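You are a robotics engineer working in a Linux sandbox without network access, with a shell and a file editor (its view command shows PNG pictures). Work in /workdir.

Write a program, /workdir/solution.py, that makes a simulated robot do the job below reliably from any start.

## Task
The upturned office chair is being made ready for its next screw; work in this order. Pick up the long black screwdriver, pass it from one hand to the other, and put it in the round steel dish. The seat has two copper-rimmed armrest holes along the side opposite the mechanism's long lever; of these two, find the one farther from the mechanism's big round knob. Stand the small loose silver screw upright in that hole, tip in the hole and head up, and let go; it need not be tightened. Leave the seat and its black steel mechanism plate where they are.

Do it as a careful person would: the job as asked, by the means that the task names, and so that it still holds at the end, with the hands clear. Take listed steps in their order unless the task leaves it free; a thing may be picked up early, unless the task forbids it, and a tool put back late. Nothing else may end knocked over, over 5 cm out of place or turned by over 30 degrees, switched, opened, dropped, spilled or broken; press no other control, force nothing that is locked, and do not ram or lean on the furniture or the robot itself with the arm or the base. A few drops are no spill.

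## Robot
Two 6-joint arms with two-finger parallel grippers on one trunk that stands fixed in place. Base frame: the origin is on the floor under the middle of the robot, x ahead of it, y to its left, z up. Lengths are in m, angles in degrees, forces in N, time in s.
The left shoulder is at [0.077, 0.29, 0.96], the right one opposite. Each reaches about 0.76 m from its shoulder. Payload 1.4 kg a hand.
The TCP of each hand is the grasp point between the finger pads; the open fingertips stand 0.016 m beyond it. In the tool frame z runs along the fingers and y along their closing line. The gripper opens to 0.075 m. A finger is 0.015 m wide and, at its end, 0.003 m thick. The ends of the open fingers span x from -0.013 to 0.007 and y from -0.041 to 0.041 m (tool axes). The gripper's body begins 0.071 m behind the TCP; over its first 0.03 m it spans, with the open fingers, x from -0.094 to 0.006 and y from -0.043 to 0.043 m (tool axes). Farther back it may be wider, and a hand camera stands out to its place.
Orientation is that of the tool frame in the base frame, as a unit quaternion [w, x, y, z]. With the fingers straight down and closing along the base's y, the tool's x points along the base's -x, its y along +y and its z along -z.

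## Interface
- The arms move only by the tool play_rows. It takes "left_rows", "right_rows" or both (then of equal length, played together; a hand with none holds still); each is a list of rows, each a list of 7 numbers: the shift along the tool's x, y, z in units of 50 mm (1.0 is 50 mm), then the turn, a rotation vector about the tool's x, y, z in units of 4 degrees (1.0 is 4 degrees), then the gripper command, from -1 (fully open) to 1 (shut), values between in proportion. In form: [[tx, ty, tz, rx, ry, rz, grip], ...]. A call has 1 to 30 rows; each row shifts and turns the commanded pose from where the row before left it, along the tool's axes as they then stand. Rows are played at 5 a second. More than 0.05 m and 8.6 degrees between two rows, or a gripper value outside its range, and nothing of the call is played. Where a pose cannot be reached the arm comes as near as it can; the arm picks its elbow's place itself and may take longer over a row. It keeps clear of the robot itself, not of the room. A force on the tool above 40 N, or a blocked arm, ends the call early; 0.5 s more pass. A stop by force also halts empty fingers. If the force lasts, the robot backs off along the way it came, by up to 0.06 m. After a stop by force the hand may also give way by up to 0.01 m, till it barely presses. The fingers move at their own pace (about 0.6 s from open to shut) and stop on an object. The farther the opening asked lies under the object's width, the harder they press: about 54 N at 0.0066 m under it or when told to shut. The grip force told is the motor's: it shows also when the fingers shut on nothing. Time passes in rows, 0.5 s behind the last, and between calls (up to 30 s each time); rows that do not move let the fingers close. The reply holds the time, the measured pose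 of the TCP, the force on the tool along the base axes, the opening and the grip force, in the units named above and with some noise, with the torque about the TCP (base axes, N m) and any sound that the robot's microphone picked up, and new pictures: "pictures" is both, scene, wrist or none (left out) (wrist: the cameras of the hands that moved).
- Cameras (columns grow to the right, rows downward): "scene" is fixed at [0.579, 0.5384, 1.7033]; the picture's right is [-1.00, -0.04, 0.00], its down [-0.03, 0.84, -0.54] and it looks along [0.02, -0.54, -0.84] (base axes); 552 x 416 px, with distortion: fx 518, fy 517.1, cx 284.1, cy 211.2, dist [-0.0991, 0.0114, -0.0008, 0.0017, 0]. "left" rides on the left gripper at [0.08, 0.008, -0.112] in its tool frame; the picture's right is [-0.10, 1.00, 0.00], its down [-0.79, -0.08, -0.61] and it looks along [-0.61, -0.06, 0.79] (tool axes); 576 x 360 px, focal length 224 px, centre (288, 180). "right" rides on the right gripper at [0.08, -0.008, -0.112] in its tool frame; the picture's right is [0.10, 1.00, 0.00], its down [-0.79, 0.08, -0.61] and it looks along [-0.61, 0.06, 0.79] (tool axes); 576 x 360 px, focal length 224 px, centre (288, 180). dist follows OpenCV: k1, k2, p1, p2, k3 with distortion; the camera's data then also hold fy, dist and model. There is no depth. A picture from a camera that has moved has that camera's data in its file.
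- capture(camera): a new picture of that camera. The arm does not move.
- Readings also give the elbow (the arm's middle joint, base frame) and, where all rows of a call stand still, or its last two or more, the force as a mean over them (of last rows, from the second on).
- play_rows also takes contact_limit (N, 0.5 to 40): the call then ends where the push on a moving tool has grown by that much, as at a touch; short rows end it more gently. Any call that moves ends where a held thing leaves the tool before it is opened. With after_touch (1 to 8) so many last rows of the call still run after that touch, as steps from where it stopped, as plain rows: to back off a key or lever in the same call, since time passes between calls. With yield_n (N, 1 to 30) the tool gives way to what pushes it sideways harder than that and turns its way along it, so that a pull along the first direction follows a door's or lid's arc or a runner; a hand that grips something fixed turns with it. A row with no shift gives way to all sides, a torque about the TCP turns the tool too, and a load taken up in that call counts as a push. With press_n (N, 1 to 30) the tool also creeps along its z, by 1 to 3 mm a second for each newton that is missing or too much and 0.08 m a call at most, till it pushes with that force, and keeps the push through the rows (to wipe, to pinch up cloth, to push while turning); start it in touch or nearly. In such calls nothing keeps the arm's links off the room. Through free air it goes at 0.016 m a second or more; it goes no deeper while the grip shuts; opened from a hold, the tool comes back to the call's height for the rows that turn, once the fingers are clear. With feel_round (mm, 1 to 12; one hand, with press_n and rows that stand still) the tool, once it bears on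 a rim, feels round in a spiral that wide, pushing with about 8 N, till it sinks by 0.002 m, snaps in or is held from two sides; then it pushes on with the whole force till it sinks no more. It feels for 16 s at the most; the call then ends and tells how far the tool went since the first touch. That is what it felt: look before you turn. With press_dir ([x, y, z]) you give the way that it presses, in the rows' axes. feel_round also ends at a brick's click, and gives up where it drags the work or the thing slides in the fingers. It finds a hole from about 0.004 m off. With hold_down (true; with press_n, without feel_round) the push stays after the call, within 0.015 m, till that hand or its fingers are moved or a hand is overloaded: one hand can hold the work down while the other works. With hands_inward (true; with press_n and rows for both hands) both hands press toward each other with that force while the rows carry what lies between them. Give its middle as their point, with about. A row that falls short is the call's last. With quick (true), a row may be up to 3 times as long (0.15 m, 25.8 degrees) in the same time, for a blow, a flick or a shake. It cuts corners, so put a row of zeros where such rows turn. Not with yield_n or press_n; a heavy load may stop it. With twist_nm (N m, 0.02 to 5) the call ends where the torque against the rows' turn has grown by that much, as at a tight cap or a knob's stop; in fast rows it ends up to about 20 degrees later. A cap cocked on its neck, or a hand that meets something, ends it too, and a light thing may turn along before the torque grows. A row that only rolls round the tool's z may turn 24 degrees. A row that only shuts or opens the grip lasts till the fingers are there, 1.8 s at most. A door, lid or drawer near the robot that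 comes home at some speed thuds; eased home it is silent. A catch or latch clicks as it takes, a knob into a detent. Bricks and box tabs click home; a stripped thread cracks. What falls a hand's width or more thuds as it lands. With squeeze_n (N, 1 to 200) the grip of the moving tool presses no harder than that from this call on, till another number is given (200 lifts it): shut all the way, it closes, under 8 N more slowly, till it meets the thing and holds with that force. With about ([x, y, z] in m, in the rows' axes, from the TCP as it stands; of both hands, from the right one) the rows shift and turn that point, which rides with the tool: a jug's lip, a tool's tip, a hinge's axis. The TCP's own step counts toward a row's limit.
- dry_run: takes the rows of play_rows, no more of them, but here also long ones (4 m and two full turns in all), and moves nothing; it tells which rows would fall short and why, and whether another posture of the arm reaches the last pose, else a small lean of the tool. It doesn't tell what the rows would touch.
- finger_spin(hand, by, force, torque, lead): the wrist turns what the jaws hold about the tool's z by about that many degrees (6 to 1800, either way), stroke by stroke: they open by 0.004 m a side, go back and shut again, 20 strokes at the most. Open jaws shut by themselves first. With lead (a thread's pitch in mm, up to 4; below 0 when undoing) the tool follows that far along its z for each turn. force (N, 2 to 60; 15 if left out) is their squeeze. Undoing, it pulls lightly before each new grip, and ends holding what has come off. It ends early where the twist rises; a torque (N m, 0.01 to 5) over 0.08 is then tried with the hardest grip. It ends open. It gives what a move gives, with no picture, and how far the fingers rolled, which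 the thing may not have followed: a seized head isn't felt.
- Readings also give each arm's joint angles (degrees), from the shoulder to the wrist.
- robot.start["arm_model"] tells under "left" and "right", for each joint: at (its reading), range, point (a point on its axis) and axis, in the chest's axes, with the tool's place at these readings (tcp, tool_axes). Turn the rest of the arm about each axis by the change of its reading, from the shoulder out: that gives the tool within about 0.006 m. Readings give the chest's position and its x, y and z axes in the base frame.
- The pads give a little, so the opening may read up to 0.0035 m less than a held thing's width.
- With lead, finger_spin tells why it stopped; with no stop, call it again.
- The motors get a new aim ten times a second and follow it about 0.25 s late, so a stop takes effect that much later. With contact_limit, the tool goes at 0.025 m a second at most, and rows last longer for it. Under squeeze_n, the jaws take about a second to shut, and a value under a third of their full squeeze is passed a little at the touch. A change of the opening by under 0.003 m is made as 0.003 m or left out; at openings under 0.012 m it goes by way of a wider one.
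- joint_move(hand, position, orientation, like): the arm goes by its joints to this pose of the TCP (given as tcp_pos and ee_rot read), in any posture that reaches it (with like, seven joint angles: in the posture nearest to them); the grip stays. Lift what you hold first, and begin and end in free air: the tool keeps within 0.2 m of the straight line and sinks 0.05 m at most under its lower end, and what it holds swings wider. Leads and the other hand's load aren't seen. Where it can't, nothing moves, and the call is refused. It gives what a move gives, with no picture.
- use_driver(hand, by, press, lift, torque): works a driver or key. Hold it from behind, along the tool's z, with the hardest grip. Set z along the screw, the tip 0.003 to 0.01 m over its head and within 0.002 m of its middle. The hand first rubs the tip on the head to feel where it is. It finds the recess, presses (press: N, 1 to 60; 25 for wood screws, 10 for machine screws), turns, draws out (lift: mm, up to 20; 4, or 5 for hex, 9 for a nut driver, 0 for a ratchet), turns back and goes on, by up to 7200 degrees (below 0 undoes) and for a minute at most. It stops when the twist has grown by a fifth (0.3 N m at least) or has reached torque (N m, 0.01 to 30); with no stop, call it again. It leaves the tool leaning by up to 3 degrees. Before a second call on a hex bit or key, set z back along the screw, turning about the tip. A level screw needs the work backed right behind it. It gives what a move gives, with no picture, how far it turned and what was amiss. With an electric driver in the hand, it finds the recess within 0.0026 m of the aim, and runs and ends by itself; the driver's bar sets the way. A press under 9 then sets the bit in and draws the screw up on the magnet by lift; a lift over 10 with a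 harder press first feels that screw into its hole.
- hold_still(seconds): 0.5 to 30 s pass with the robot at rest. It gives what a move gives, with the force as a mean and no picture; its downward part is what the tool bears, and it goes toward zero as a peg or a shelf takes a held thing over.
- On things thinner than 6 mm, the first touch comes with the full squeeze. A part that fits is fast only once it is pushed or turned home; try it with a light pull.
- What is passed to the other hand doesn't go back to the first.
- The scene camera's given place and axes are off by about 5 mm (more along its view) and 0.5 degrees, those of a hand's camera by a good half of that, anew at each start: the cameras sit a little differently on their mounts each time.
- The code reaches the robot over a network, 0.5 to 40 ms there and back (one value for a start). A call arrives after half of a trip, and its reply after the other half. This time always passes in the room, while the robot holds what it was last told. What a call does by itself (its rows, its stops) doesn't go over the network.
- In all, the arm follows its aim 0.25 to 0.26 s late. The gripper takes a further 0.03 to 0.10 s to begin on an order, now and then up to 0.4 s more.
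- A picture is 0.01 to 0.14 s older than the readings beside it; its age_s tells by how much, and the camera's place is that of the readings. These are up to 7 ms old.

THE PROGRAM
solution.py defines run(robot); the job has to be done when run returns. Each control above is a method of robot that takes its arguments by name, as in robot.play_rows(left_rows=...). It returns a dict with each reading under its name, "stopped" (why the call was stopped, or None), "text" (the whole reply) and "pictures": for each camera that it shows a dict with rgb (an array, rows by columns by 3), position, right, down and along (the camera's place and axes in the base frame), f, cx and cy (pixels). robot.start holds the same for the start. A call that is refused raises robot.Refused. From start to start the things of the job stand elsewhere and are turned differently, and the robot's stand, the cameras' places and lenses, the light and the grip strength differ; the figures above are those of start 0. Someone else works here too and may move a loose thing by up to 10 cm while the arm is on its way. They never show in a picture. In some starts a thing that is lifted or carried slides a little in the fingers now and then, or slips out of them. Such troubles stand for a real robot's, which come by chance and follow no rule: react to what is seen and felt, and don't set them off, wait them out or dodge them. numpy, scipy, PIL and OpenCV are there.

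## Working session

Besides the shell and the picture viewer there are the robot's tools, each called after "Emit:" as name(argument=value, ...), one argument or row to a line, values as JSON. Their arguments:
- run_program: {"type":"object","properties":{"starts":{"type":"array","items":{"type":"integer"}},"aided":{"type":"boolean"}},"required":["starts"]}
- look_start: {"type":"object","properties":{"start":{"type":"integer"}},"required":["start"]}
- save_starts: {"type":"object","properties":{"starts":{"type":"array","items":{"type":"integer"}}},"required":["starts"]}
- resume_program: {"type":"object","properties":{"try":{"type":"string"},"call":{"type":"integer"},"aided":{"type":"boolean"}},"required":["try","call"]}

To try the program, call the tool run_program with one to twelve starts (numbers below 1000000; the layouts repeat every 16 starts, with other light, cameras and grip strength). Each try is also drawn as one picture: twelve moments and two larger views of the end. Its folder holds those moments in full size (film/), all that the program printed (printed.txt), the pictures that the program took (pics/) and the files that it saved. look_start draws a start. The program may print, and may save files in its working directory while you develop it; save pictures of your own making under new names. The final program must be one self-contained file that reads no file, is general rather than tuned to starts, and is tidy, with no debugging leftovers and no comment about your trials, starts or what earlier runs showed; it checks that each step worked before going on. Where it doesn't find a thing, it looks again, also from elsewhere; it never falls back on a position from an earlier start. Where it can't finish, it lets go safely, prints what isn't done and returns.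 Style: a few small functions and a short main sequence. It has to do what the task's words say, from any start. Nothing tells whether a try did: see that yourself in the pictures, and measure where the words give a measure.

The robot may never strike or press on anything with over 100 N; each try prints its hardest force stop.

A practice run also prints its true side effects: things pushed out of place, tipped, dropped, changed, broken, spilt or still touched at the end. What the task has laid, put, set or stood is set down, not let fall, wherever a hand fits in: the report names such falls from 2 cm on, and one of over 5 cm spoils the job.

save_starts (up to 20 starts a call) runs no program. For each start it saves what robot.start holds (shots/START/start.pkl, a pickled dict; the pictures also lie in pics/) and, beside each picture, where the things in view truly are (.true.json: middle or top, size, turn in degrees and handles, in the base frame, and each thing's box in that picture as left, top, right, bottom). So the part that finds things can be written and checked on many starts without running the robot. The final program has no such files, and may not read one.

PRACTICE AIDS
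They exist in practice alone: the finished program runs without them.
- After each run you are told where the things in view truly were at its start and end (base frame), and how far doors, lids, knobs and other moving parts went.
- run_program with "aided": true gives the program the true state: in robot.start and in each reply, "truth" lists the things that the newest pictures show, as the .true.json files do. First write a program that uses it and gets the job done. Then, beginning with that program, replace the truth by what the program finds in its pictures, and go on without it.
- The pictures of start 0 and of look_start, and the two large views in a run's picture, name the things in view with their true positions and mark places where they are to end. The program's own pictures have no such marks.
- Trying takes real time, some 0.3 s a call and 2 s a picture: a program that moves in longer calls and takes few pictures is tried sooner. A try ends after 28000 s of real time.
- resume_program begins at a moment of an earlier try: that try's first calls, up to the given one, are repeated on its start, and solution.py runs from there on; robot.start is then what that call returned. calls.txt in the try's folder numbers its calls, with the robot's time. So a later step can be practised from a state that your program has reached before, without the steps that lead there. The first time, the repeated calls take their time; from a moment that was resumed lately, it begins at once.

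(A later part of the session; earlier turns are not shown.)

Emit:
run_program(
  starts=[184,186,187,188,189,190,191,197,202,207,213,218],
  aided=true,
)

```text
start 184: the program ran to its end; ended at 214 s after 104 calls; force stops 0; side effects: none; picture: runs/037_start184/film.png
truly, at the start (base frame, m): black screwdriver middle [0.601, -0.13, 0.831], turned -84.0 degrees; screw dish middle [0.598, 0.183, 0.772], turned -172.0 degrees; loose screw middle [0.695, 0.016, 0.83], turned 56.0 degrees; chair seat middle [0.743, -0.18, 0.788], turned -90.0 degrees; chair mechanism middle [0.736, -0.169, 0.84], turned -90.0 degrees; castor socket middle [0.388, -0.116, 1.229], turned to -0.0 degrees (shut 0.0, open 360.0); castor socket middle [0.67, 0.181, 1.229], turned to -0.0 degrees (shut 0.0, open 360.0); leverless-side knobless-end plate screw middle [0.661, -0.064, 0.824], turned 90.0 degrees
truly, at the end (base frame, m): black screwdriver middle [0.566, 0.19, 0.791], turned -13.0 degrees; screw dish middle [0.598, 0.183, 0.772], turned -172.0 degrees; loose screw middle [0.549, -0.082, 0.826], turned 69.0 degrees; chair seat middle [0.743, -0.18, 0.788], turned -90.0 degrees; chair mechanism middle [0.736, -0.169, 0.84], turned -90.0 degrees; leverless-side knob-end plate screw middle [0.661, -0.274, 0.824], turned 90.0 degrees; tilt tension knob middle [0.733, -0.247, 0.912], turned to 720.0 degrees (shut 0.0, open 1800.0); leatherette sheet middle [0.753, 0.374, 0.75], its own corners [[0.482, 0.55, 0.738], [0.529, 0.182, 0.75], [1.01, 0.192, 0.75], [1.03, 0.57, 0.75]], 100% lying open; cream curtain cloth middle [0.763, 0.55, 0.751], its own corners [[0.501, 0.75, 0.714], [0.494, 0.379, 0.744], [1.019, 0.39, 0.751], [1.043,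 0.754, 0.75]], 99% lying open; tilt housing middle [0.735, -0.188, 0.877], turned to -0.0 degrees (shut 0.0, open 12.0); castor socket middle [0.388, -0.116, 1.229], turned to -0.0 degrees (shut 0.0, open 360.0)
truly, parts that move: castor socket turns from 0 (shut) to 360 (open) degrees: -0 at the start, -0 to -0 on the way, -0 at the end; castor socket turns from 0 (shut) to 360 (open) degrees: -0 at the start, -0 to -0 on the way, -0 at the end; tilt tension knob turns from 0 (shut) to 1800 (open) degrees: 720 at the start, 720 to 720 on the way, 720 at the end; tilt housing turns from 0 (shut) to 12 (open) degrees: -0 at the start, -0 to -0 on the way, -0 at the end; castor socket turns from 0 (shut) to 360 (open) degrees: -0 at the start, -0 to -0 on the way, -0 at the end; tilt lock slides from 0 (shut) to 12 (open) mm: 0 at the start, 0 to 0 on the way, 0 at the end; gas lift slides from 0 (shut) to 100 (open) mm: 70 at the start, 70 to 70 on the way, 70 at the end; star base turns from 0 (shut) to 360 (open) degrees: 40 at the start, 40 to 40 on the way, 40 at the end

start 186: the program ran to its end; ended at 237 s after 125 calls; force stops 0; side effects: none; picture: runs/037_start186/film.png
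truly, at the start (base frame, m): black screwdriver middle [0.651, -0.18, 0.831], turned -84.0 degrees; screw dish middle [0.654, 0.133, 0.772], turned -7.0 degrees; loose screw middle [0.595, -0.182, 0.83], turned -50.0 degrees; chair seat middle [0.793, -0.23, 0.788], turned -90.0 degrees; chair mechanism middle [0.786, -0.219, 0.84], turned -90.0 degrees; castor socket middle [0.438, -0.166, 1.229], turned to -0.0 degrees (shut 0.0, open 360.0); leverless-side knobless-end plate screw middle [0.711, -0.114, 0.824], turned 90.0 degrees
truly, at the end (base frame, m): black screwdriver middle [0.624, 0.139, 0.791], turned -15.0 degrees; screw dish middle [0.658, 0.132, 0.772], turned -8.0 degrees; loose screw middle [0.599, -0.132, 0.826], turned -48.0 degrees; chair seat middle [0.793, -0.23, 0.788], turned -90.0 degrees; chair mechanism middle [0.786, -0.219, 0.84], turned -90.0 degrees; leverless-side knob-end plate screw middle [0.711, -0.324, 0.824], turned 90.0 degrees; tilt tension knob middle [0.783, -0.297, 0.912], turned to 720.0 degrees (shut 0.0, open 1800.0); castor socket middle [0.438, -0.166, 1.229], turned to -0.0 degrees (shut 0.0, open 360.0); tilt housing middle [0.785, -0.238, 0.877], turned to -0.0 degrees (shut 0.0, open 12.0); cream curtain cloth middle [0.813, 0.5, 0.751], its own corners [[0.55, 0.7, 0.714], [0.544, 0.328, 0.744], [1.069, 0.34, 0.751], [1.093, 0.704, 0.75]], 99% lying open; leatherette sheet middle [0.804, 0.324, 0.75], its own corners [[0.532, 0.499, 0.738], [0.579, 0.132, 0.751], [1.06, 0.142, 0.75], [1.08, 0.52, 0.75]], 100% lying open
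truly, parts that move: castor socket turns from 0 (shut) to 360 (open) degrees: -0 at the start, -0 to -0 on the way, -0 at the end; tilt tension knob turns from 0 (shut) to 1800 (open) degrees: 720 at the start, 720 to 720 on the way, 720 at the end; tilt housing turns from 0 (shut) to 12 (open) degrees: -0 at the start, -0 to -0 on the way, -0 at the end; tilt lock slides from 0 (shut) to 12 (open) mm: 0 at the start, 0 to 0 on the way, 0 at the end; gas lift slides from 0 (shut) to 100 (open) mm: 70 at the start, 70 to 70 on the way, 70 at the end; castor socket turns from 0 (shut) to 360 (open) degrees: -0 at the start, -0 to -0 on the way, -0 at the end; castor socket turns from 0 (shut) to 360 (open) degrees: -0 at the start, -0 to -0 on the way, -0 at the end; star base turns from 0 (shut) to 360 (open) degrees: 40 at the start, 40 to 40 on the way, 40 at the end

start 187: the program ran to its end; ended at 263 s after 141 calls; force stops 0; side effects: none; picture: runs/037_start187/film.png
truly, at the start (base frame, m): black screwdriver middle [0.601, -0.18, 0.831], turned -84.0 degrees; screw dish middle [0.66, 0.135, 0.772], turned -105.0 degrees; loose screw middle [0.695, -0.012, 0.83], turned -51.0 degrees; chair seat middle [0.743, -0.23, 0.788], turned -90.0 degrees; chair mechanism middle [0.736, -0.219, 0.84], turned -90.0 degrees; castor socket middle [0.388, -0.166, 1.229], turned to -0.0 degrees (shut 0.0, open 360.0)
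truly, at the end (base frame, m): black screwdriver middle [0.627, 0.141, 0.79], turned -17.0 degrees; screw dish middle [0.66, 0.135, 0.772], turned -105.0 degrees; loose screw middle [0.549, -0.132, 0.826], turned -61.0 degrees; chair seat middle [0.743, -0.23, 0.788], turned -90.0 degrees; chair mechanism middle [0.736, -0.219, 0.84], turned -90.0 degrees; leverless-side knob-end plate screw middle [0.661, -0.324, 0.824], turned 90.0 degrees; tilt tension knob middle [0.733, -0.297, 0.912], turned to 720.0 degrees (shut 0.0, open 1800.0); tilt housing middle [0.735, -0.238, 0.877], turned to -0.0 degrees (shut 0.0, open 12.0); cream curtain cloth middle [0.763, 0.5, 0.751], its own corners [[0.501, 0.7, 0.714], [0.494, 0.329, 0.744], [1.019, 0.34, 0.751], [1.043, 0.704, 0.75]], 99% lying open; leatherette sheet middle [0.753, 0.324, 0.75], its own corners [[0.482, 0.5, 0.738], [0.529, 0.132, 0.751], [1.01, 0.142, 0.75], [1.03, 0.52, 0.75]], 100% lying open; castor socket middle [0.388, -0.166, 1.229], turned to -0.0 degrees (shut 0.0, open 360.0); leverless-side knobless-end plate screw middle [0.661, -0.114, 0.824], turned 90.0 degrees; gas lift middle [0.733, -0.211, 1.113], slid to 0.0699 (shut 0.0, open 0.1); tilt lock middle [0.786, -0.212, 0.852], slid to 0.0 (shut 0.0, open 0.012)
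truly, parts that move: castor socket turns from 0 (shut) to 360 (open) degrees: -0 at the start, -0 to -0 on the way, -0 at the end; tilt tension knob turns from 0 (shut) to 1800 (open) degrees: 720 at the start, 720 to 720 on the way, 720 at the end; tilt housing turns from 0 (shut) to 12 (open) degrees: -0 at the start, -0 to -0 on the way, -0 at the end; gas lift slides from 0 (shut) to 100 (open) mm: 70 at the start, 69.9 to 70 on the way, 69.9 at the end; tilt lock slides from 0 (shut) to 12 (open) mm: 0 at the start, 0 to 0 on the way, 0 at the end; castor socket turns from 0 (shut) to 360 (open) degrees: -0 at the start, -0 to -0 on the way, -0 at the end; star base turns from 0 (shut) to 360 (open) degrees: 40 at the start, 40 to 40 on the way, 40 at the end; castor socket turns from 0 (shut) to 360 (open) degrees: -0 at the start, -0 to -0 on the way, -0 at the end

start 188: the program ran to its end; ended at 246 s after 120 calls; force stops 0; side effects: none; picture: runs/037_start188/film.png
truly, at the start (base frame, m): black screwdriver middle [0.601, -0.23, 0.831], turned -84.0 degrees; screw dish middle [0.657, 0.07, 0.772], turned -5.0 degrees; loose screw middle [0.666, -0.117, 0.83], turned -56.0 degrees; chair seat middle [0.743, -0.28, 0.788], turned -90.0 degrees; chair mechanism middle [0.736, -0.269, 0.84], turned -90.0 degrees; castor socket middle [0.419, -0.11, 1.229], turned to -0.0 degrees (shut 0.0, open 360.0)
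truly, at the end (base frame, m): black screwdriver middle [0.619, 0.084, 0.792], turned -21.0 degrees; screw dish middle [0.657, 0.07, 0.771], turned -5.0 degrees; loose screw middle [0.549, -0.182, 0.826], turned -17.0 degrees; chair seat middle [0.743, -0.28, 0.788], turned -90.0 degrees; chair mechanism middle [0.736, -0.269, 0.84], turned -90.0 degrees; leverless-side knob-end plate screw middle [0.661, -0.374, 0.824], turned 90.0 degrees; tilt tension knob middle [0.733, -0.347, 0.912], turned to 720.0 degrees (shut 0.0, open 1800.0); tilt housing middle [0.735, -0.288, 0.877], turned to -0.0 degrees (shut 0.0, open 12.0); leverless-side knobless-end plate screw middle [0.661, -0.164, 0.824], turned 90.0 degrees; cream curtain cloth middle [0.763, 0.45, 0.751], its own corners [[0.501, 0.65, 0.714], [0.494, 0.279, 0.744], [1.019, 0.29, 0.751], [1.043, 0.654, 0.75]], 99% lying open; gas lift middle [0.733, -0.261, 1.113], slid to 0.0699 (shut 0.0, open 0.1); tilt lock middle [0.786, -0.262, 0.852], slid to 0.0 (shut 0.0, open 0.012); leatherette sheet middle [0.753, 0.274, 0.75], its own corners [[0.482, 0.45, 0.738], [0.529, 0.082, 0.751], [1.01, 0.092, 0.75], [1.03, 0.47, 0.75]], 100% lying open; castor socket middle [0.419, -0.11, 1.229], turned to -0.0 degrees (shut 0.0, open 360.0); star base middle [0.733, -0.261, 1.191], turned to 21.8 degrees (shut 0.0, open 360.0)
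truly, parts that move: castor socket turns from 0 (shut) to 360 (open) degrees: -0 at the start, -0 to -0 on the way, -0 at the end; tilt tension knob turns from 0 (shut) to 1800 (open) degrees: 720 at the start, 720 to 720 on the way, 720 at the end; tilt housing turns from 0 (shut) to 12 (open) degrees: -0 at the start, -0 to -0 on the way, -0 at the end; tilt lock slides from 0 (shut) to 12 (open) mm: 0 at the start, 0 to 0 on the way, 0 at the end; gas lift slides from 0 (shut) to 100 (open) mm: 70 at the start, 69.9 to 70 on the way, 69.9 at the end; star base turns from 0 (shut) to 360 (open) degrees: 21.8 at the start, 21.8 to 21.8 on the way, 21.8 at the end; castor socket turns from 0 (shut) to 360 (open) degrees: -0 at the start, -0 to -0 on the way, -0 at the end; castor socket turns from 0 (shut) to 360 (open) degrees: -0 at the start, -0 to -0 on the way, -0 at the end

start 189: the program ran to its end; ended at 145 s after 82 calls; force stops 0; side effects: none; picture: runs/037_start189/film.png
truly, at the start (base frame, m): black screwdriver middle [0.701, -0.08, 0.831], turned -84.0 degrees; screw dish middle [0.82, 0.237, 0.772], turned 103.0 degrees; loose screw middle [0.626, -0.073, 0.83], turned -64.0 degrees; chair seat middle [0.843, -0.13, 0.788], turned -90.0 degrees; chair mechanism middle [0.836, -0.119, 0.84], turned -90.0 degrees; castor socket middle [0.488, -0.066, 1.229], turned to -0.0 degrees (shut 0.0, open 360.0)
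truly, at the end (base frame, m): black screwdriver middle [0.623, 0.203, 0.761], turned 0.0 degrees; screw dish middle [0.82, 0.237, 0.772], turned 103.0 degrees; loose screw middle [0.626, -0.073, 0.83], turned -64.0 degrees; chair seat middle [0.843, -0.13, 0.788], turned -90.0 degrees; chair mechanism middle [0.836, -0.119, 0.84], turned -90.0 degrees; leverless-side knob-end plate screw middle [0.761, -0.224, 0.824], turned 90.0 degrees
truly, parts that move: castor socket turns from 0 (shut) to 360 (open) degrees: -0 at the start, -0 to -0 on the way, -0 at the end; tilt housing turns from 0 (shut) to 12 (open) degrees: -0 at the start, -0 to -0 on the way, -0 at the end; tilt tension knob turns from 0 (shut) to 1800 (open) degrees: 720 at the start, 720 to 720 on the way, 720 at the end; gas lift slides from 0 (shut) to 100 (open) mm: 70 at the start, 70 to 70 on the way, 70 at the end; castor socket turns from 0 (shut) to 360 (open) degrees: -0 at the start, -0 to -0 on the way, -0 at the end; star base turns from 0 (shut) to 360 (open) degrees: 40 at the start, 40 to 40 on the way, 40 at the end; castor socket turns from 0 (shut) to 360 (open) degrees: -0 at the start, -0 to -0 on the way, -0 at the end; height lever turns from 0 (shut) to 7 (open) degrees: -0 at the start, -0 to -0 on the way, -0 at the end
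Stopped because the dish was not found. Not done: Put the screwdriver in the dish. Stand the screw in its hole.

start 190: the program ran to its end; ended at 219 s after 108 calls; force stops 0; side effects: none; picture: runs/037_start190/film.png
truly, at the start (base frame, m): black screwdriver middle [0.601, -0.18, 0.831], turned -84.0 degrees; screw dish middle [0.725, 0.13, 0.772], turned -90.0 degrees; loose screw middle [0.562, -0.013, 0.83], turned -94.0 degrees; chair seat middle [0.743, -0.23, 0.788], turned -90.0 degrees; chair mechanism middle [0.736, -0.219, 0.84], turned -90.0 degrees; castor socket middle [0.388, -0.166, 1.229], turned to -0.0 degrees (shut 0.0, open 360.0); castor socket middle [0.67, 0.131, 1.229], turned to -0.0 degrees (shut 0.0, open 360.0)
truly, at the end (base frame, m): black screwdriver middle [0.692, 0.138, 0.791], turned -15.0 degrees; screw dish middle [0.725, 0.13, 0.772], turned -90.0 degrees; loose screw middle [0.549, -0.132, 0.826], turned -107.0 degrees; chair seat middle [0.743, -0.23, 0.788], turned -90.0 degrees; chair mechanism middle [0.736, -0.219, 0.84], turned -90.0 degrees; leverless-side knob-end plate screw middle [0.661, -0.324, 0.824], turned 90.0 degrees; tilt tension knob middle [0.733, -0.297, 0.912], turned to 720.0 degrees (shut 0.0, open 1800.0); tilt housing middle [0.735, -0.238, 0.877], turned to -0.0 degrees (shut 0.0, open 12.0); cream curtain cloth middle [0.763, 0.5, 0.751], its own corners [[0.501, 0.7, 0.714], [0.494, 0.329, 0.744], [1.019, 0.34, 0.751], [1.043, 0.704, 0.75]], 99% lying open; castor socket middle [0.388, -0.166, 1.229], turned to -0.0 degrees (shut 0.0, open 360.0); leatherette sheet middle [0.753, 0.324, 0.75], its own corners [[0.482, 0.5, 0.738], [0.529, 0.132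, 0.751], [1.01, 0.142, 0.75], [1.03, 0.52, 0.75]], 100% lying open; leverless-side knobless-end plate screw middle [0.661, -0.114, 0.824], turned 90.0 degrees; gas lift middle [0.733, -0.211, 1.113], slid to 0.07 (shut 0.0, open 0.1); lever-side knob-end plate screw middle [0.811, -0.324, 0.818], turned -91.0 degrees; tilt lock middle [0.786, -0.212, 0.852], slid to 0.0 (shut 0.0, open 0.012)
truly, parts that move: castor socket turns from 0 (shut) to 360 (open) degrees: -0 at the start, -0 to -0 on the way, -0 at the end; castor socket turns from 0 (shut) to 360 (open) degrees: -0 at the start, -0 to -0 on the way, -0 at the end; tilt tension knob turns from 0 (shut) to 1800 (open) degrees: 720 at the start, 720 to 720 on the way, 720 at the end; tilt housing turns from 0 (shut) to 12 (open) degrees: -0 at the start, -0 to -0 on the way, -0 at the end; gas lift slides from 0 (shut) to 100 (open) mm: 70 at the start, 70 to 70 on the way, 70 at the end; tilt lock slides from 0 (shut) to 12 (open) mm: 0 at the start, 0 to 0 on the way, 0 at the end; castor socket turns from 0 (shut) to 360 (open) degrees: -0 at the start, -0 to -0 on the way, -0 at the end; star base turns from 0 (shut) to 360 (open) degrees: 40 at the start, 40 to 40 on the way, 40 at the end

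start 191: the program ran to its end; ended at 225 s after 115 calls; force stops 0; side effects: none; picture: runs/037_start191/film.png
truly, at the start (base frame, m): black screwdriver middle [0.651, -0.28, 0.831], turned -84.0 degrees; screw dish middle [0.663, 0.032, 0.772], turned -93.0 degrees; loose screw middle [0.718, -0.125, 0.83], turned -124.0 degrees; chair seat middle [0.793, -0.33, 0.788], turned -90.0 degrees; chair mechanism middle [0.786, -0.319, 0.84], turned -90.0 degrees; castor socket middle [0.438, -0.266, 1.229], turned to -0.0 degrees (shut 0.0, open 360.0)
truly, at the end (base frame, m): black screwdriver middle [0.626, 0.046, 0.791], turned -27.0 degrees; screw dish middle [0.663, 0.032, 0.772], turned -93.0 degrees; loose screw middle [0.599, -0.232, 0.826], turned -129.0 degrees; chair seat middle [0.793, -0.33, 0.788], turned -90.0 degrees; chair mechanism middle [0.786, -0.319, 0.84], turned -90.0 degrees; leverless-side knob-end plate screw middle [0.711, -0.424, 0.824], turned 90.0 degrees; castor socket middle [0.438, -0.266, 1.229], turned to -0.0 degrees (shut 0.0, open 360.0); tilt tension knob middle [0.783, -0.397, 0.912], turned to 720.0 degrees (shut 0.0, open 1800.0); leverless-side knobless-end plate screw middle [0.711, -0.214, 0.824], turned 90.0 degrees; tilt housing middle [0.785, -0.338, 0.877], turned to -0.0 degrees (shut 0.0, open 12.0); gas lift middle [0.783, -0.311, 1.113], slid to 0.07 (shut 0.0, open 0.1); cream curtain cloth middle [0.813, 0.4, 0.751], its own corners [[0.551, 0.6, 0.714], [0.544, 0.229, 0.744], [1.069, 0.24, 0.751], [1.093, 0.604, 0.75]], 99% lying open; tilt lock middle [0.836, -0.312, 0.852], slid to 0.0 (shut 0.0, open 0.012)
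truly, parts that move: castor socket turns from 0 (shut) to 360 (open) degrees: -0 at the start, -0 to -0 on the way, -0 at the end; tilt tension knob turns from 0 (shut) to 1800 (open) degrees: 720 at the start, 720 to 720 on the way, 720 at the end; tilt housing turns from 0 (shut) to 12 (open) degrees: -0 at the start, -0 to -0 on the way, -0 at the end; gas lift slides from 0 (shut) to 100 (open) mm: 70 at the start, 70 to 70 on the way, 70 at the end; castor socket turns from 0 (shut) to 360 (open) degrees: -0 at the start, -0 to -0 on the way, -0 at the end; tilt lock slides from 0 (shut) to 12 (open) mm: 0 at the start, 0 to 0 on the way, 0 at the end; castor socket turns from 0 (shut) to 360 (open) degrees: -0 at the start, -0 to -0 on the way, -0 at the end; star base turns from 0 (shut) to 360 (open) degrees: 40 at the start, 40 to 40 on the way, 40 at the end

start 197: the program ran to its end; ended at 218 s after 110 calls; force stops 0; side effects: none; picture: runs/037_start197/film.png
truly, at the start (base frame, m): black screwdriver middle [0.701, -0.18, 0.831], turned -84.0 degrees; screw dish middle [0.752, 0.136, 0.772], turned 179.0 degrees; loose screw middle [0.707, -0.003, 0.83], turned -147.0 degrees; chair seat middle [0.843, -0.23, 0.788], turned -90.0 degrees; chair mechanism middle [0.836, -0.219, 0.84], turned -90.0 degrees
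truly, at the end (base frame, m): black screwdriver middle [0.714, 0.146, 0.791], turned -14.0 degrees; screw dish middle [0.752, 0.136, 0.772], turned 179.0 degrees; loose screw middle [0.649, -0.132, 0.826], turned -153.0 degrees; chair seat middle [0.843, -0.23, 0.788], turned -90.0 degrees; chair mechanism middle [0.836, -0.219, 0.84], turned -90.0 degrees; leverless-side knob-end plate screw middle [0.761, -0.324, 0.824], turned 90.0 degrees; tilt tension knob middle [0.833, -0.297, 0.912], turned to 720.0 degrees (shut 0.0, open 1800.0)
truly, parts that move: tilt tension knob turns from 0 (shut) to 1800 (open) degrees: 720 at the start, 720 to 720 on the way, 720 at the end; tilt housing turns from 0 (shut) to 12 (open) degrees: -0 at the start, -0 to -0 on the way, -0 at the end; tilt lock slides from 0 (shut) to 12 (open) mm: 0 at the start, 0 to 0 on the way, 0 at the end; gas lift slides from 0 (shut) to 100 (open) mm: 70 at the start, 70 to 70 on the way, 70 at the end; castor socket turns from 0 (shut) to 360 (open) degrees: -0 at the start, -0 to -0 on the way, -0 at the end; star base turns from 0 (shut) to 360 (open) degrees: 40 at the start, 40 to 40 on the way, 40 at the end; height lever turns from 0 (shut) to 7 (open) degrees: -0 at the start, -0 to -0 on the way, -0 at the end

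start 202: the program ran to its end; ended at 227 s after 118 calls; force stops 0; side effects: none; picture: runs/037_start202/film.png
truly, at the start (base frame, m): black screwdriver middle [0.651, -0.18, 0.831], turned -84.0 degrees; screw dish middle [0.654, 0.133, 0.772], turned -7.0 degrees; chair seat middle [0.793, -0.23, 0.788], turned -90.0 degrees; chair mechanism middle [0.786, -0.219, 0.84], turned -90.0 degrees; castor socket middle [0.438, -0.166, 1.229], turned to -0.0 degrees (shut 0.0, open 360.0); castor socket middle [0.633, -0.525, 1.229], turned to -0.0 degrees (shut 0.0, open 360.0)
truly, at the end (base frame, m): black screwdriver middle [0.616, 0.141, 0.792], turned -17.0 degrees; screw dish middle [0.654, 0.132, 0.772], turned -7.0 degrees; loose screw middle [0.599, -0.132, 0.826], turned -40.0 degrees; chair seat middle [0.793, -0.23, 0.788], turned -90.0 degrees; chair mechanism middle [0.786, -0.219, 0.84], turned -90.0 degrees; leverless-side knob-end plate screw middle [0.711, -0.324, 0.824], turned 90.0 degrees; castor socket middle [0.633, -0.525, 1.229], turned to -0.0 degrees (shut 0.0, open 360.0); tilt tension knob middle [0.783, -0.297, 0.912], turned to 720.0 degrees (shut 0.0, open 1800.0); castor socket middle [0.438, -0.166, 1.229], turned to -0.0 degrees (shut 0.0, open 360.0); tilt housing middle [0.785, -0.238, 0.877], turned to -0.0 degrees (shut 0.0, open 12.0); cream curtain cloth middle [0.813, 0.5, 0.751], its own corners [[0.55, 0.7, 0.714], [0.544, 0.328, 0.744], [1.069, 0.34, 0.751], [1.093, 0.704, 0.75]], 99% lying open; leatherette sheet middle [0.803, 0.324, 0.75], its own corners [[0.532, 0.5, 0.738], [0.579, 0.132, 0.751], [1.06, 0.142, 0.75], [1.08, 0.52, 0.75]], 100% lying open; leverless-side knobless-end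 plate screw middle [0.711, -0.114, 0.824], turned 90.0 degrees
truly, parts that move: castor socket turns from 0 (shut) to 360 (open) degrees: -0 at the start, -0 to -0 on the way, -0 at the end; castor socket turns from 0 (shut) to 360 (open) degrees: -0 at the start, -0 to -0 on the way, -0 at the end; tilt tension knob turns from 0 (shut) to 1800 (open) degrees: 720 at the start, 720 to 720 on the way, 720 at the end; tilt housing turns from 0 (shut) to 12 (open) degrees: -0 at the start, -0 to -0 on the way, -0 at the end; tilt lock slides from 0 (shut) to 12 (open) mm: 0 at the start, 0 to 0 on the way, 0 at the end; gas lift slides from 0 (shut) to 100 (open) mm: 70 at the start, 70 to 70 on the way, 70 at the end; castor socket turns from 0 (shut) to 360 (open) degrees: -0 at the start, -0 to -0 on the way, -0 at the end; star base turns from 0 (shut) to 360 (open) degrees: 40 at the start, 40 to 40 on the way, 40 at the end

start 207: the program ran to its end; ended at 171 s after 98 calls; force stops 0; side effects: screwdriver was dropped, not set down; black screwdriver was let fall 6 cm into its place; picture: runs/037_start207/film.png
truly, at the start (base frame, m): black screwdriver middle [0.651, -0.28, 0.831], turned -84.0 degrees; screw dish middle [0.663, 0.032, 0.772], turned -93.0 degrees; loose screw middle [0.718, -0.125, 0.83], turned -124.0 degrees; chair seat middle [0.793, -0.33, 0.788], turned -90.0 degrees; chair mechanism middle [0.786, -0.319, 0.84], turned -90.0 degrees; castor socket middle [0.438, -0.266, 1.229], turned to -0.0 degrees (shut 0.0, open 360.0)
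truly, at the end (base frame, m): black screwdriver middle [0.615, 0.05, 0.793], turned -26.0 degrees; screw dish middle [0.663, 0.032, 0.772], turned -93.0 degrees; loose screw middle [0.718, -0.125, 0.83], turned -124.0 degrees; chair seat middle [0.793, -0.33, 0.788], turned -90.0 degrees; chair mechanism middle [0.786, -0.319, 0.84], turned -90.0 degrees; leverless-side knob-end plate screw middle [0.711, -0.424, 0.824], turned 90.0 degrees; castor socket middle [0.438, -0.266, 1.229], turned to -0.0 degrees (shut 0.0, open 360.0); tilt tension knob middle [0.783, -0.397, 0.912], turned to 720.0 degrees (shut 0.0, open 1800.0); tilt housing middle [0.785, -0.338, 0.877], turned to -0.0 degrees (shut 0.0, open 12.0); leverless-side knobless-end plate screw middle [0.711, -0.214, 0.824], turned 90.0 degrees; gas lift middle [0.783, -0.311, 1.113], slid to 0.07 (shut 0.0, open 0.1); cream curtain cloth middle [0.813, 0.4, 0.751], its own corners [[0.551, 0.6, 0.714], [0.544, 0.229, 0.744], [1.069, 0.24, 0.751], [1.093, 0.604, 0.75]], 99% lying open
truly, parts that move: castor socket turns from 0 (shut) to 360 (open) degrees: -0 at the start, -0 to -0 on the way, -0 at the end; tilt tension knob turns from 0 (shut) to 1800 (open) degrees: 720 at the start, 720 to 720 on the way, 720 at the end; tilt housing turns from 0 (shut) to 12 (open) degrees: -0 at the start, -0 to -0 on the way, -0 at the end; gas lift slides from 0 (shut) to 100 (open) mm: 70 at the start, 70 to 70 on the way, 70 at the end; castor socket turns from 0 (shut) to 360 (open) degrees: -0 at the start, -0 to -0 on the way, -0 at the end; castor socket turns from 0 (shut) to 360 (open) degrees: -0 at the start, -0 to -0 on the way, -0 at the end; star base turns from 0 (shut) to 360 (open) degrees: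 40 at the start, 40 to 40 on the way, 40 at the end; height lever turns from 0 (shut) to 7 (open) degrees: -0 at the start, -0 to -0 on the way, -0 at the end
Stopped because the dish is no longer where it was. Not done: Put the screwdriver in the dish. Stand the screw in its hole.

start 213: the program ran to its end; ended at 217 s after 110 calls; force stops 0; side effects: none; picture: runs/037_start213/film.png
truly, at the start (base frame, m): black screwdriver middle [0.701, -0.18, 0.831], turned -84.0 degrees; screw dish middle [0.752, 0.136, 0.772], turned 179.0 degrees; loose screw middle [0.707, -0.003, 0.83], turned -147.0 degrees; chair seat middle [0.843, -0.23, 0.788], turned -90.0 degrees; chair mechanism middle [0.836, -0.219, 0.84], turned -90.0 degrees; castor socket middle [0.488, -0.166, 1.229], turned to -0.0 degrees (shut 0.0, open 360.0)
truly, at the end (base frame, m): black screwdriver middle [0.718, 0.143, 0.791], turned -16.0 degrees; screw dish middle [0.752, 0.136, 0.772], turned 179.0 degrees; loose screw middle [0.649, -0.132, 0.826], turned -154.0 degrees; chair seat middle [0.843, -0.23, 0.788], turned -90.0 degrees; chair mechanism middle [0.836, -0.219, 0.84], turned -90.0 degrees; leverless-side knob-end plate screw middle [0.761, -0.324, 0.824], turned 90.0 degrees; castor socket middle [0.488, -0.166, 1.229], turned to -0.0 degrees (shut 0.0, open 360.0); tilt tension knob middle [0.833, -0.297, 0.912], turned to 720.0 degrees (shut 0.0, open 1800.0)
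truly, parts that move: castor socket turns from 0 (shut) to 360 (open) degrees: -0 at the start, -0 to -0 on the way, -0 at the end; tilt tension knob turns from 0 (shut) to 1800 (open) degrees: 720 at the start, 720 to 720 on the way, 720 at the end; tilt housing turns from 0 (shut) to 12 (open) degrees: -0 at the start, -0 to -0 on the way, -0 at the end; tilt lock slides from 0 (shut) to 12 (open) mm: 0 at the start, 0 to 0 on the way, 0 at the end; gas lift slides from 0 (shut) to 100 (open) mm: 70 at the start, 70 to 70 on the way, 70 at the end; castor socket turns from 0 (shut) to 360 (open) degrees: -0 at the start, -0 to -0 on the way, -0 at the end; castor socket turns from 0 (shut) to 360 (open) degrees: -0 at the start, -0 to -0 on the way, -0 at the end; star base turns from 0 (shut) to 360 (open) degrees: 40 at the start, 40 to 40 on the way, 40 at the end

start 218: the program ran to its end; ended at 213 s after 107 calls; force stops 0; side effects: none; picture: runs/037_start218/film.png
truly, at the start (base frame, m): black screwdriver middle [0.651, -0.18, 0.831], turned -84.0 degrees; screw dish middle [0.654, 0.133, 0.772], turned -7.0 degrees; loose screw middle [0.595, -0.182, 0.83], turned -50.0 degrees; chair seat middle [0.793, -0.23, 0.788], turned -90.0 degrees; chair mechanism middle [0.786, -0.219, 0.84], turned -90.0 degrees; castor socket middle [0.438, -0.166, 1.229], turned to -0.0 degrees (shut 0.0, open 360.0)
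truly, at the end (base frame, m): black screwdriver middle [0.621, 0.138, 0.791], turned -19.0 degrees; screw dish middle [0.656, 0.134, 0.772], turned -7.0 degrees; loose screw middle [0.599, -0.132, 0.826], turned -45.0 degrees; chair seat middle [0.793, -0.23, 0.788], turned -90.0 degrees; chair mechanism middle [0.786, -0.219, 0.84], turned -90.0 degrees; leverless-side knob-end plate screw middle [0.711, -0.324, 0.824], turned 90.0 degrees; tilt tension knob middle [0.783, -0.297, 0.912], turned to 720.0 degrees (shut 0.0, open 1800.0); castor socket middle [0.438, -0.166, 1.229], turned to -0.0 degrees (shut 0.0, open 360.0); tilt housing middle [0.785, -0.238, 0.877], turned to -0.0 degrees (shut 0.0, open 12.0); cream curtain cloth middle [0.813, 0.5, 0.751], its own corners [[0.551, 0.701, 0.714], [0.544, 0.329, 0.744], [1.069, 0.34, 0.751], [1.094, 0.704, 0.75]], 99% lying open; leverless-side knobless-end plate screw middle [0.711, -0.114, 0.824], turned 90.0 degrees; leatherette sheet middle [0.803, 0.324, 0.75], its own corners [[0.532, 0.5, 0.738], [0.579, 0.132, 0.751], [1.06, 0.142, 0.75], [1.08, 0.52, 0.75]], 100% lying open
truly, parts that move: castor socket turns from 0 (shut) to 360 (open) degrees: -0 at the start, -0 to -0 on the way, -0 at the end; tilt tension knob turns from 0 (shut) to 1800 (open) degrees: 720 at the start, 720 to 720 on the way, 720 at the end; tilt housing turns from 0 (shut) to 12 (open) degrees: -0 at the start, -0 to -0 on the way, -0 at the end; tilt lock slides from 0 (shut) to 12 (open) mm: 0 at the start, 0 to 0 on the way, 0 at the end; gas lift slides from 0 (shut) to 100 (open) mm: 70 at the start, 70 to 70 on the way, 70 at the end; castor socket turns from 0 (shut) to 360 (open) degrees: -0 at the start, -0 to -0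 on the way, -0 at the end; star base turns from 0 (shut) to 360 (open) degrees: 40 at the start, 40 to 40 on the way, 40 at the end; castor socket turns from 0 (shut) to 360 (open) degrees: -0 at the start, -0 to -0 on the way, -0 at the end
```

```bash
cd /workdir; ls; wc -l src/*.py; ls runs | tail -30
```

```text
__pycache__
ba.py
ba0.pkl
ba1.pkl
ba2.pkl
ba2.py
ba3.py
ba4.py
bl.py
build.py
clr.py
crop.py
datadriver.py
dev.py
devdriver.py
dz.py
ed.py
exp_pecks.py
fits.py
head.py
jt.py
kin.py
lg.py
lm.py
lyingdriver.py
margins.py
mont.py
old29
p1.txt
pics
pk.py
plans.py
qz.py
rad.py
replay.py
runs
shots
sol.py
solution.py
solution_033.py
src
src_bak_024
src_bak_029
src_bak_035
start0
stiff.py
sv
svlib.py
t1.py
t10.py
t11.py
t12.py
t13.py
t14.py
t15.py
t16.py
t17.py
t18.py
t19.py
t2.py
t20.py
t21.py
t22.py
t23.py
t24.py
t25.py
t26.py
t27.py
t28.py
t29.py
t3.py
t30.py
t31.py
t32.py
t33.py
t34.py
t35.py
t36.py
t37.py
t38.py
t39.py
t4.py
t5.py
t6.py
t7.py
t8.py
t9.py
t_chair.py
t_fing.py
t_reg.py
taps.py
tr.py
trouble.py
tt.py
util.py
views.py
viz
   95 src/a_base.py
   76 src/b_parts.py
  189 src/c_view.py
  161 src/d_find.py
  338 src/e_arm.py
  124 src/f_look.py
  164 src/g_driver.py
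  180 src/h_screw.py
   97 src/i_main.py
 1424 total
034_start170
034_start171
035_start172
035_start173
035_start174
035_start175
035_start176
035_start177
035_start178
035_start179
035_start180
035_start181
035_start182
035_start183
036_start140
036_start161
036_start164
036_start181
037_start184
037_start186
037_start187
037_start188
037_start189
037_start190
037_start191
037_start197
037_start202
037_start207
037_start213
037_start218
```

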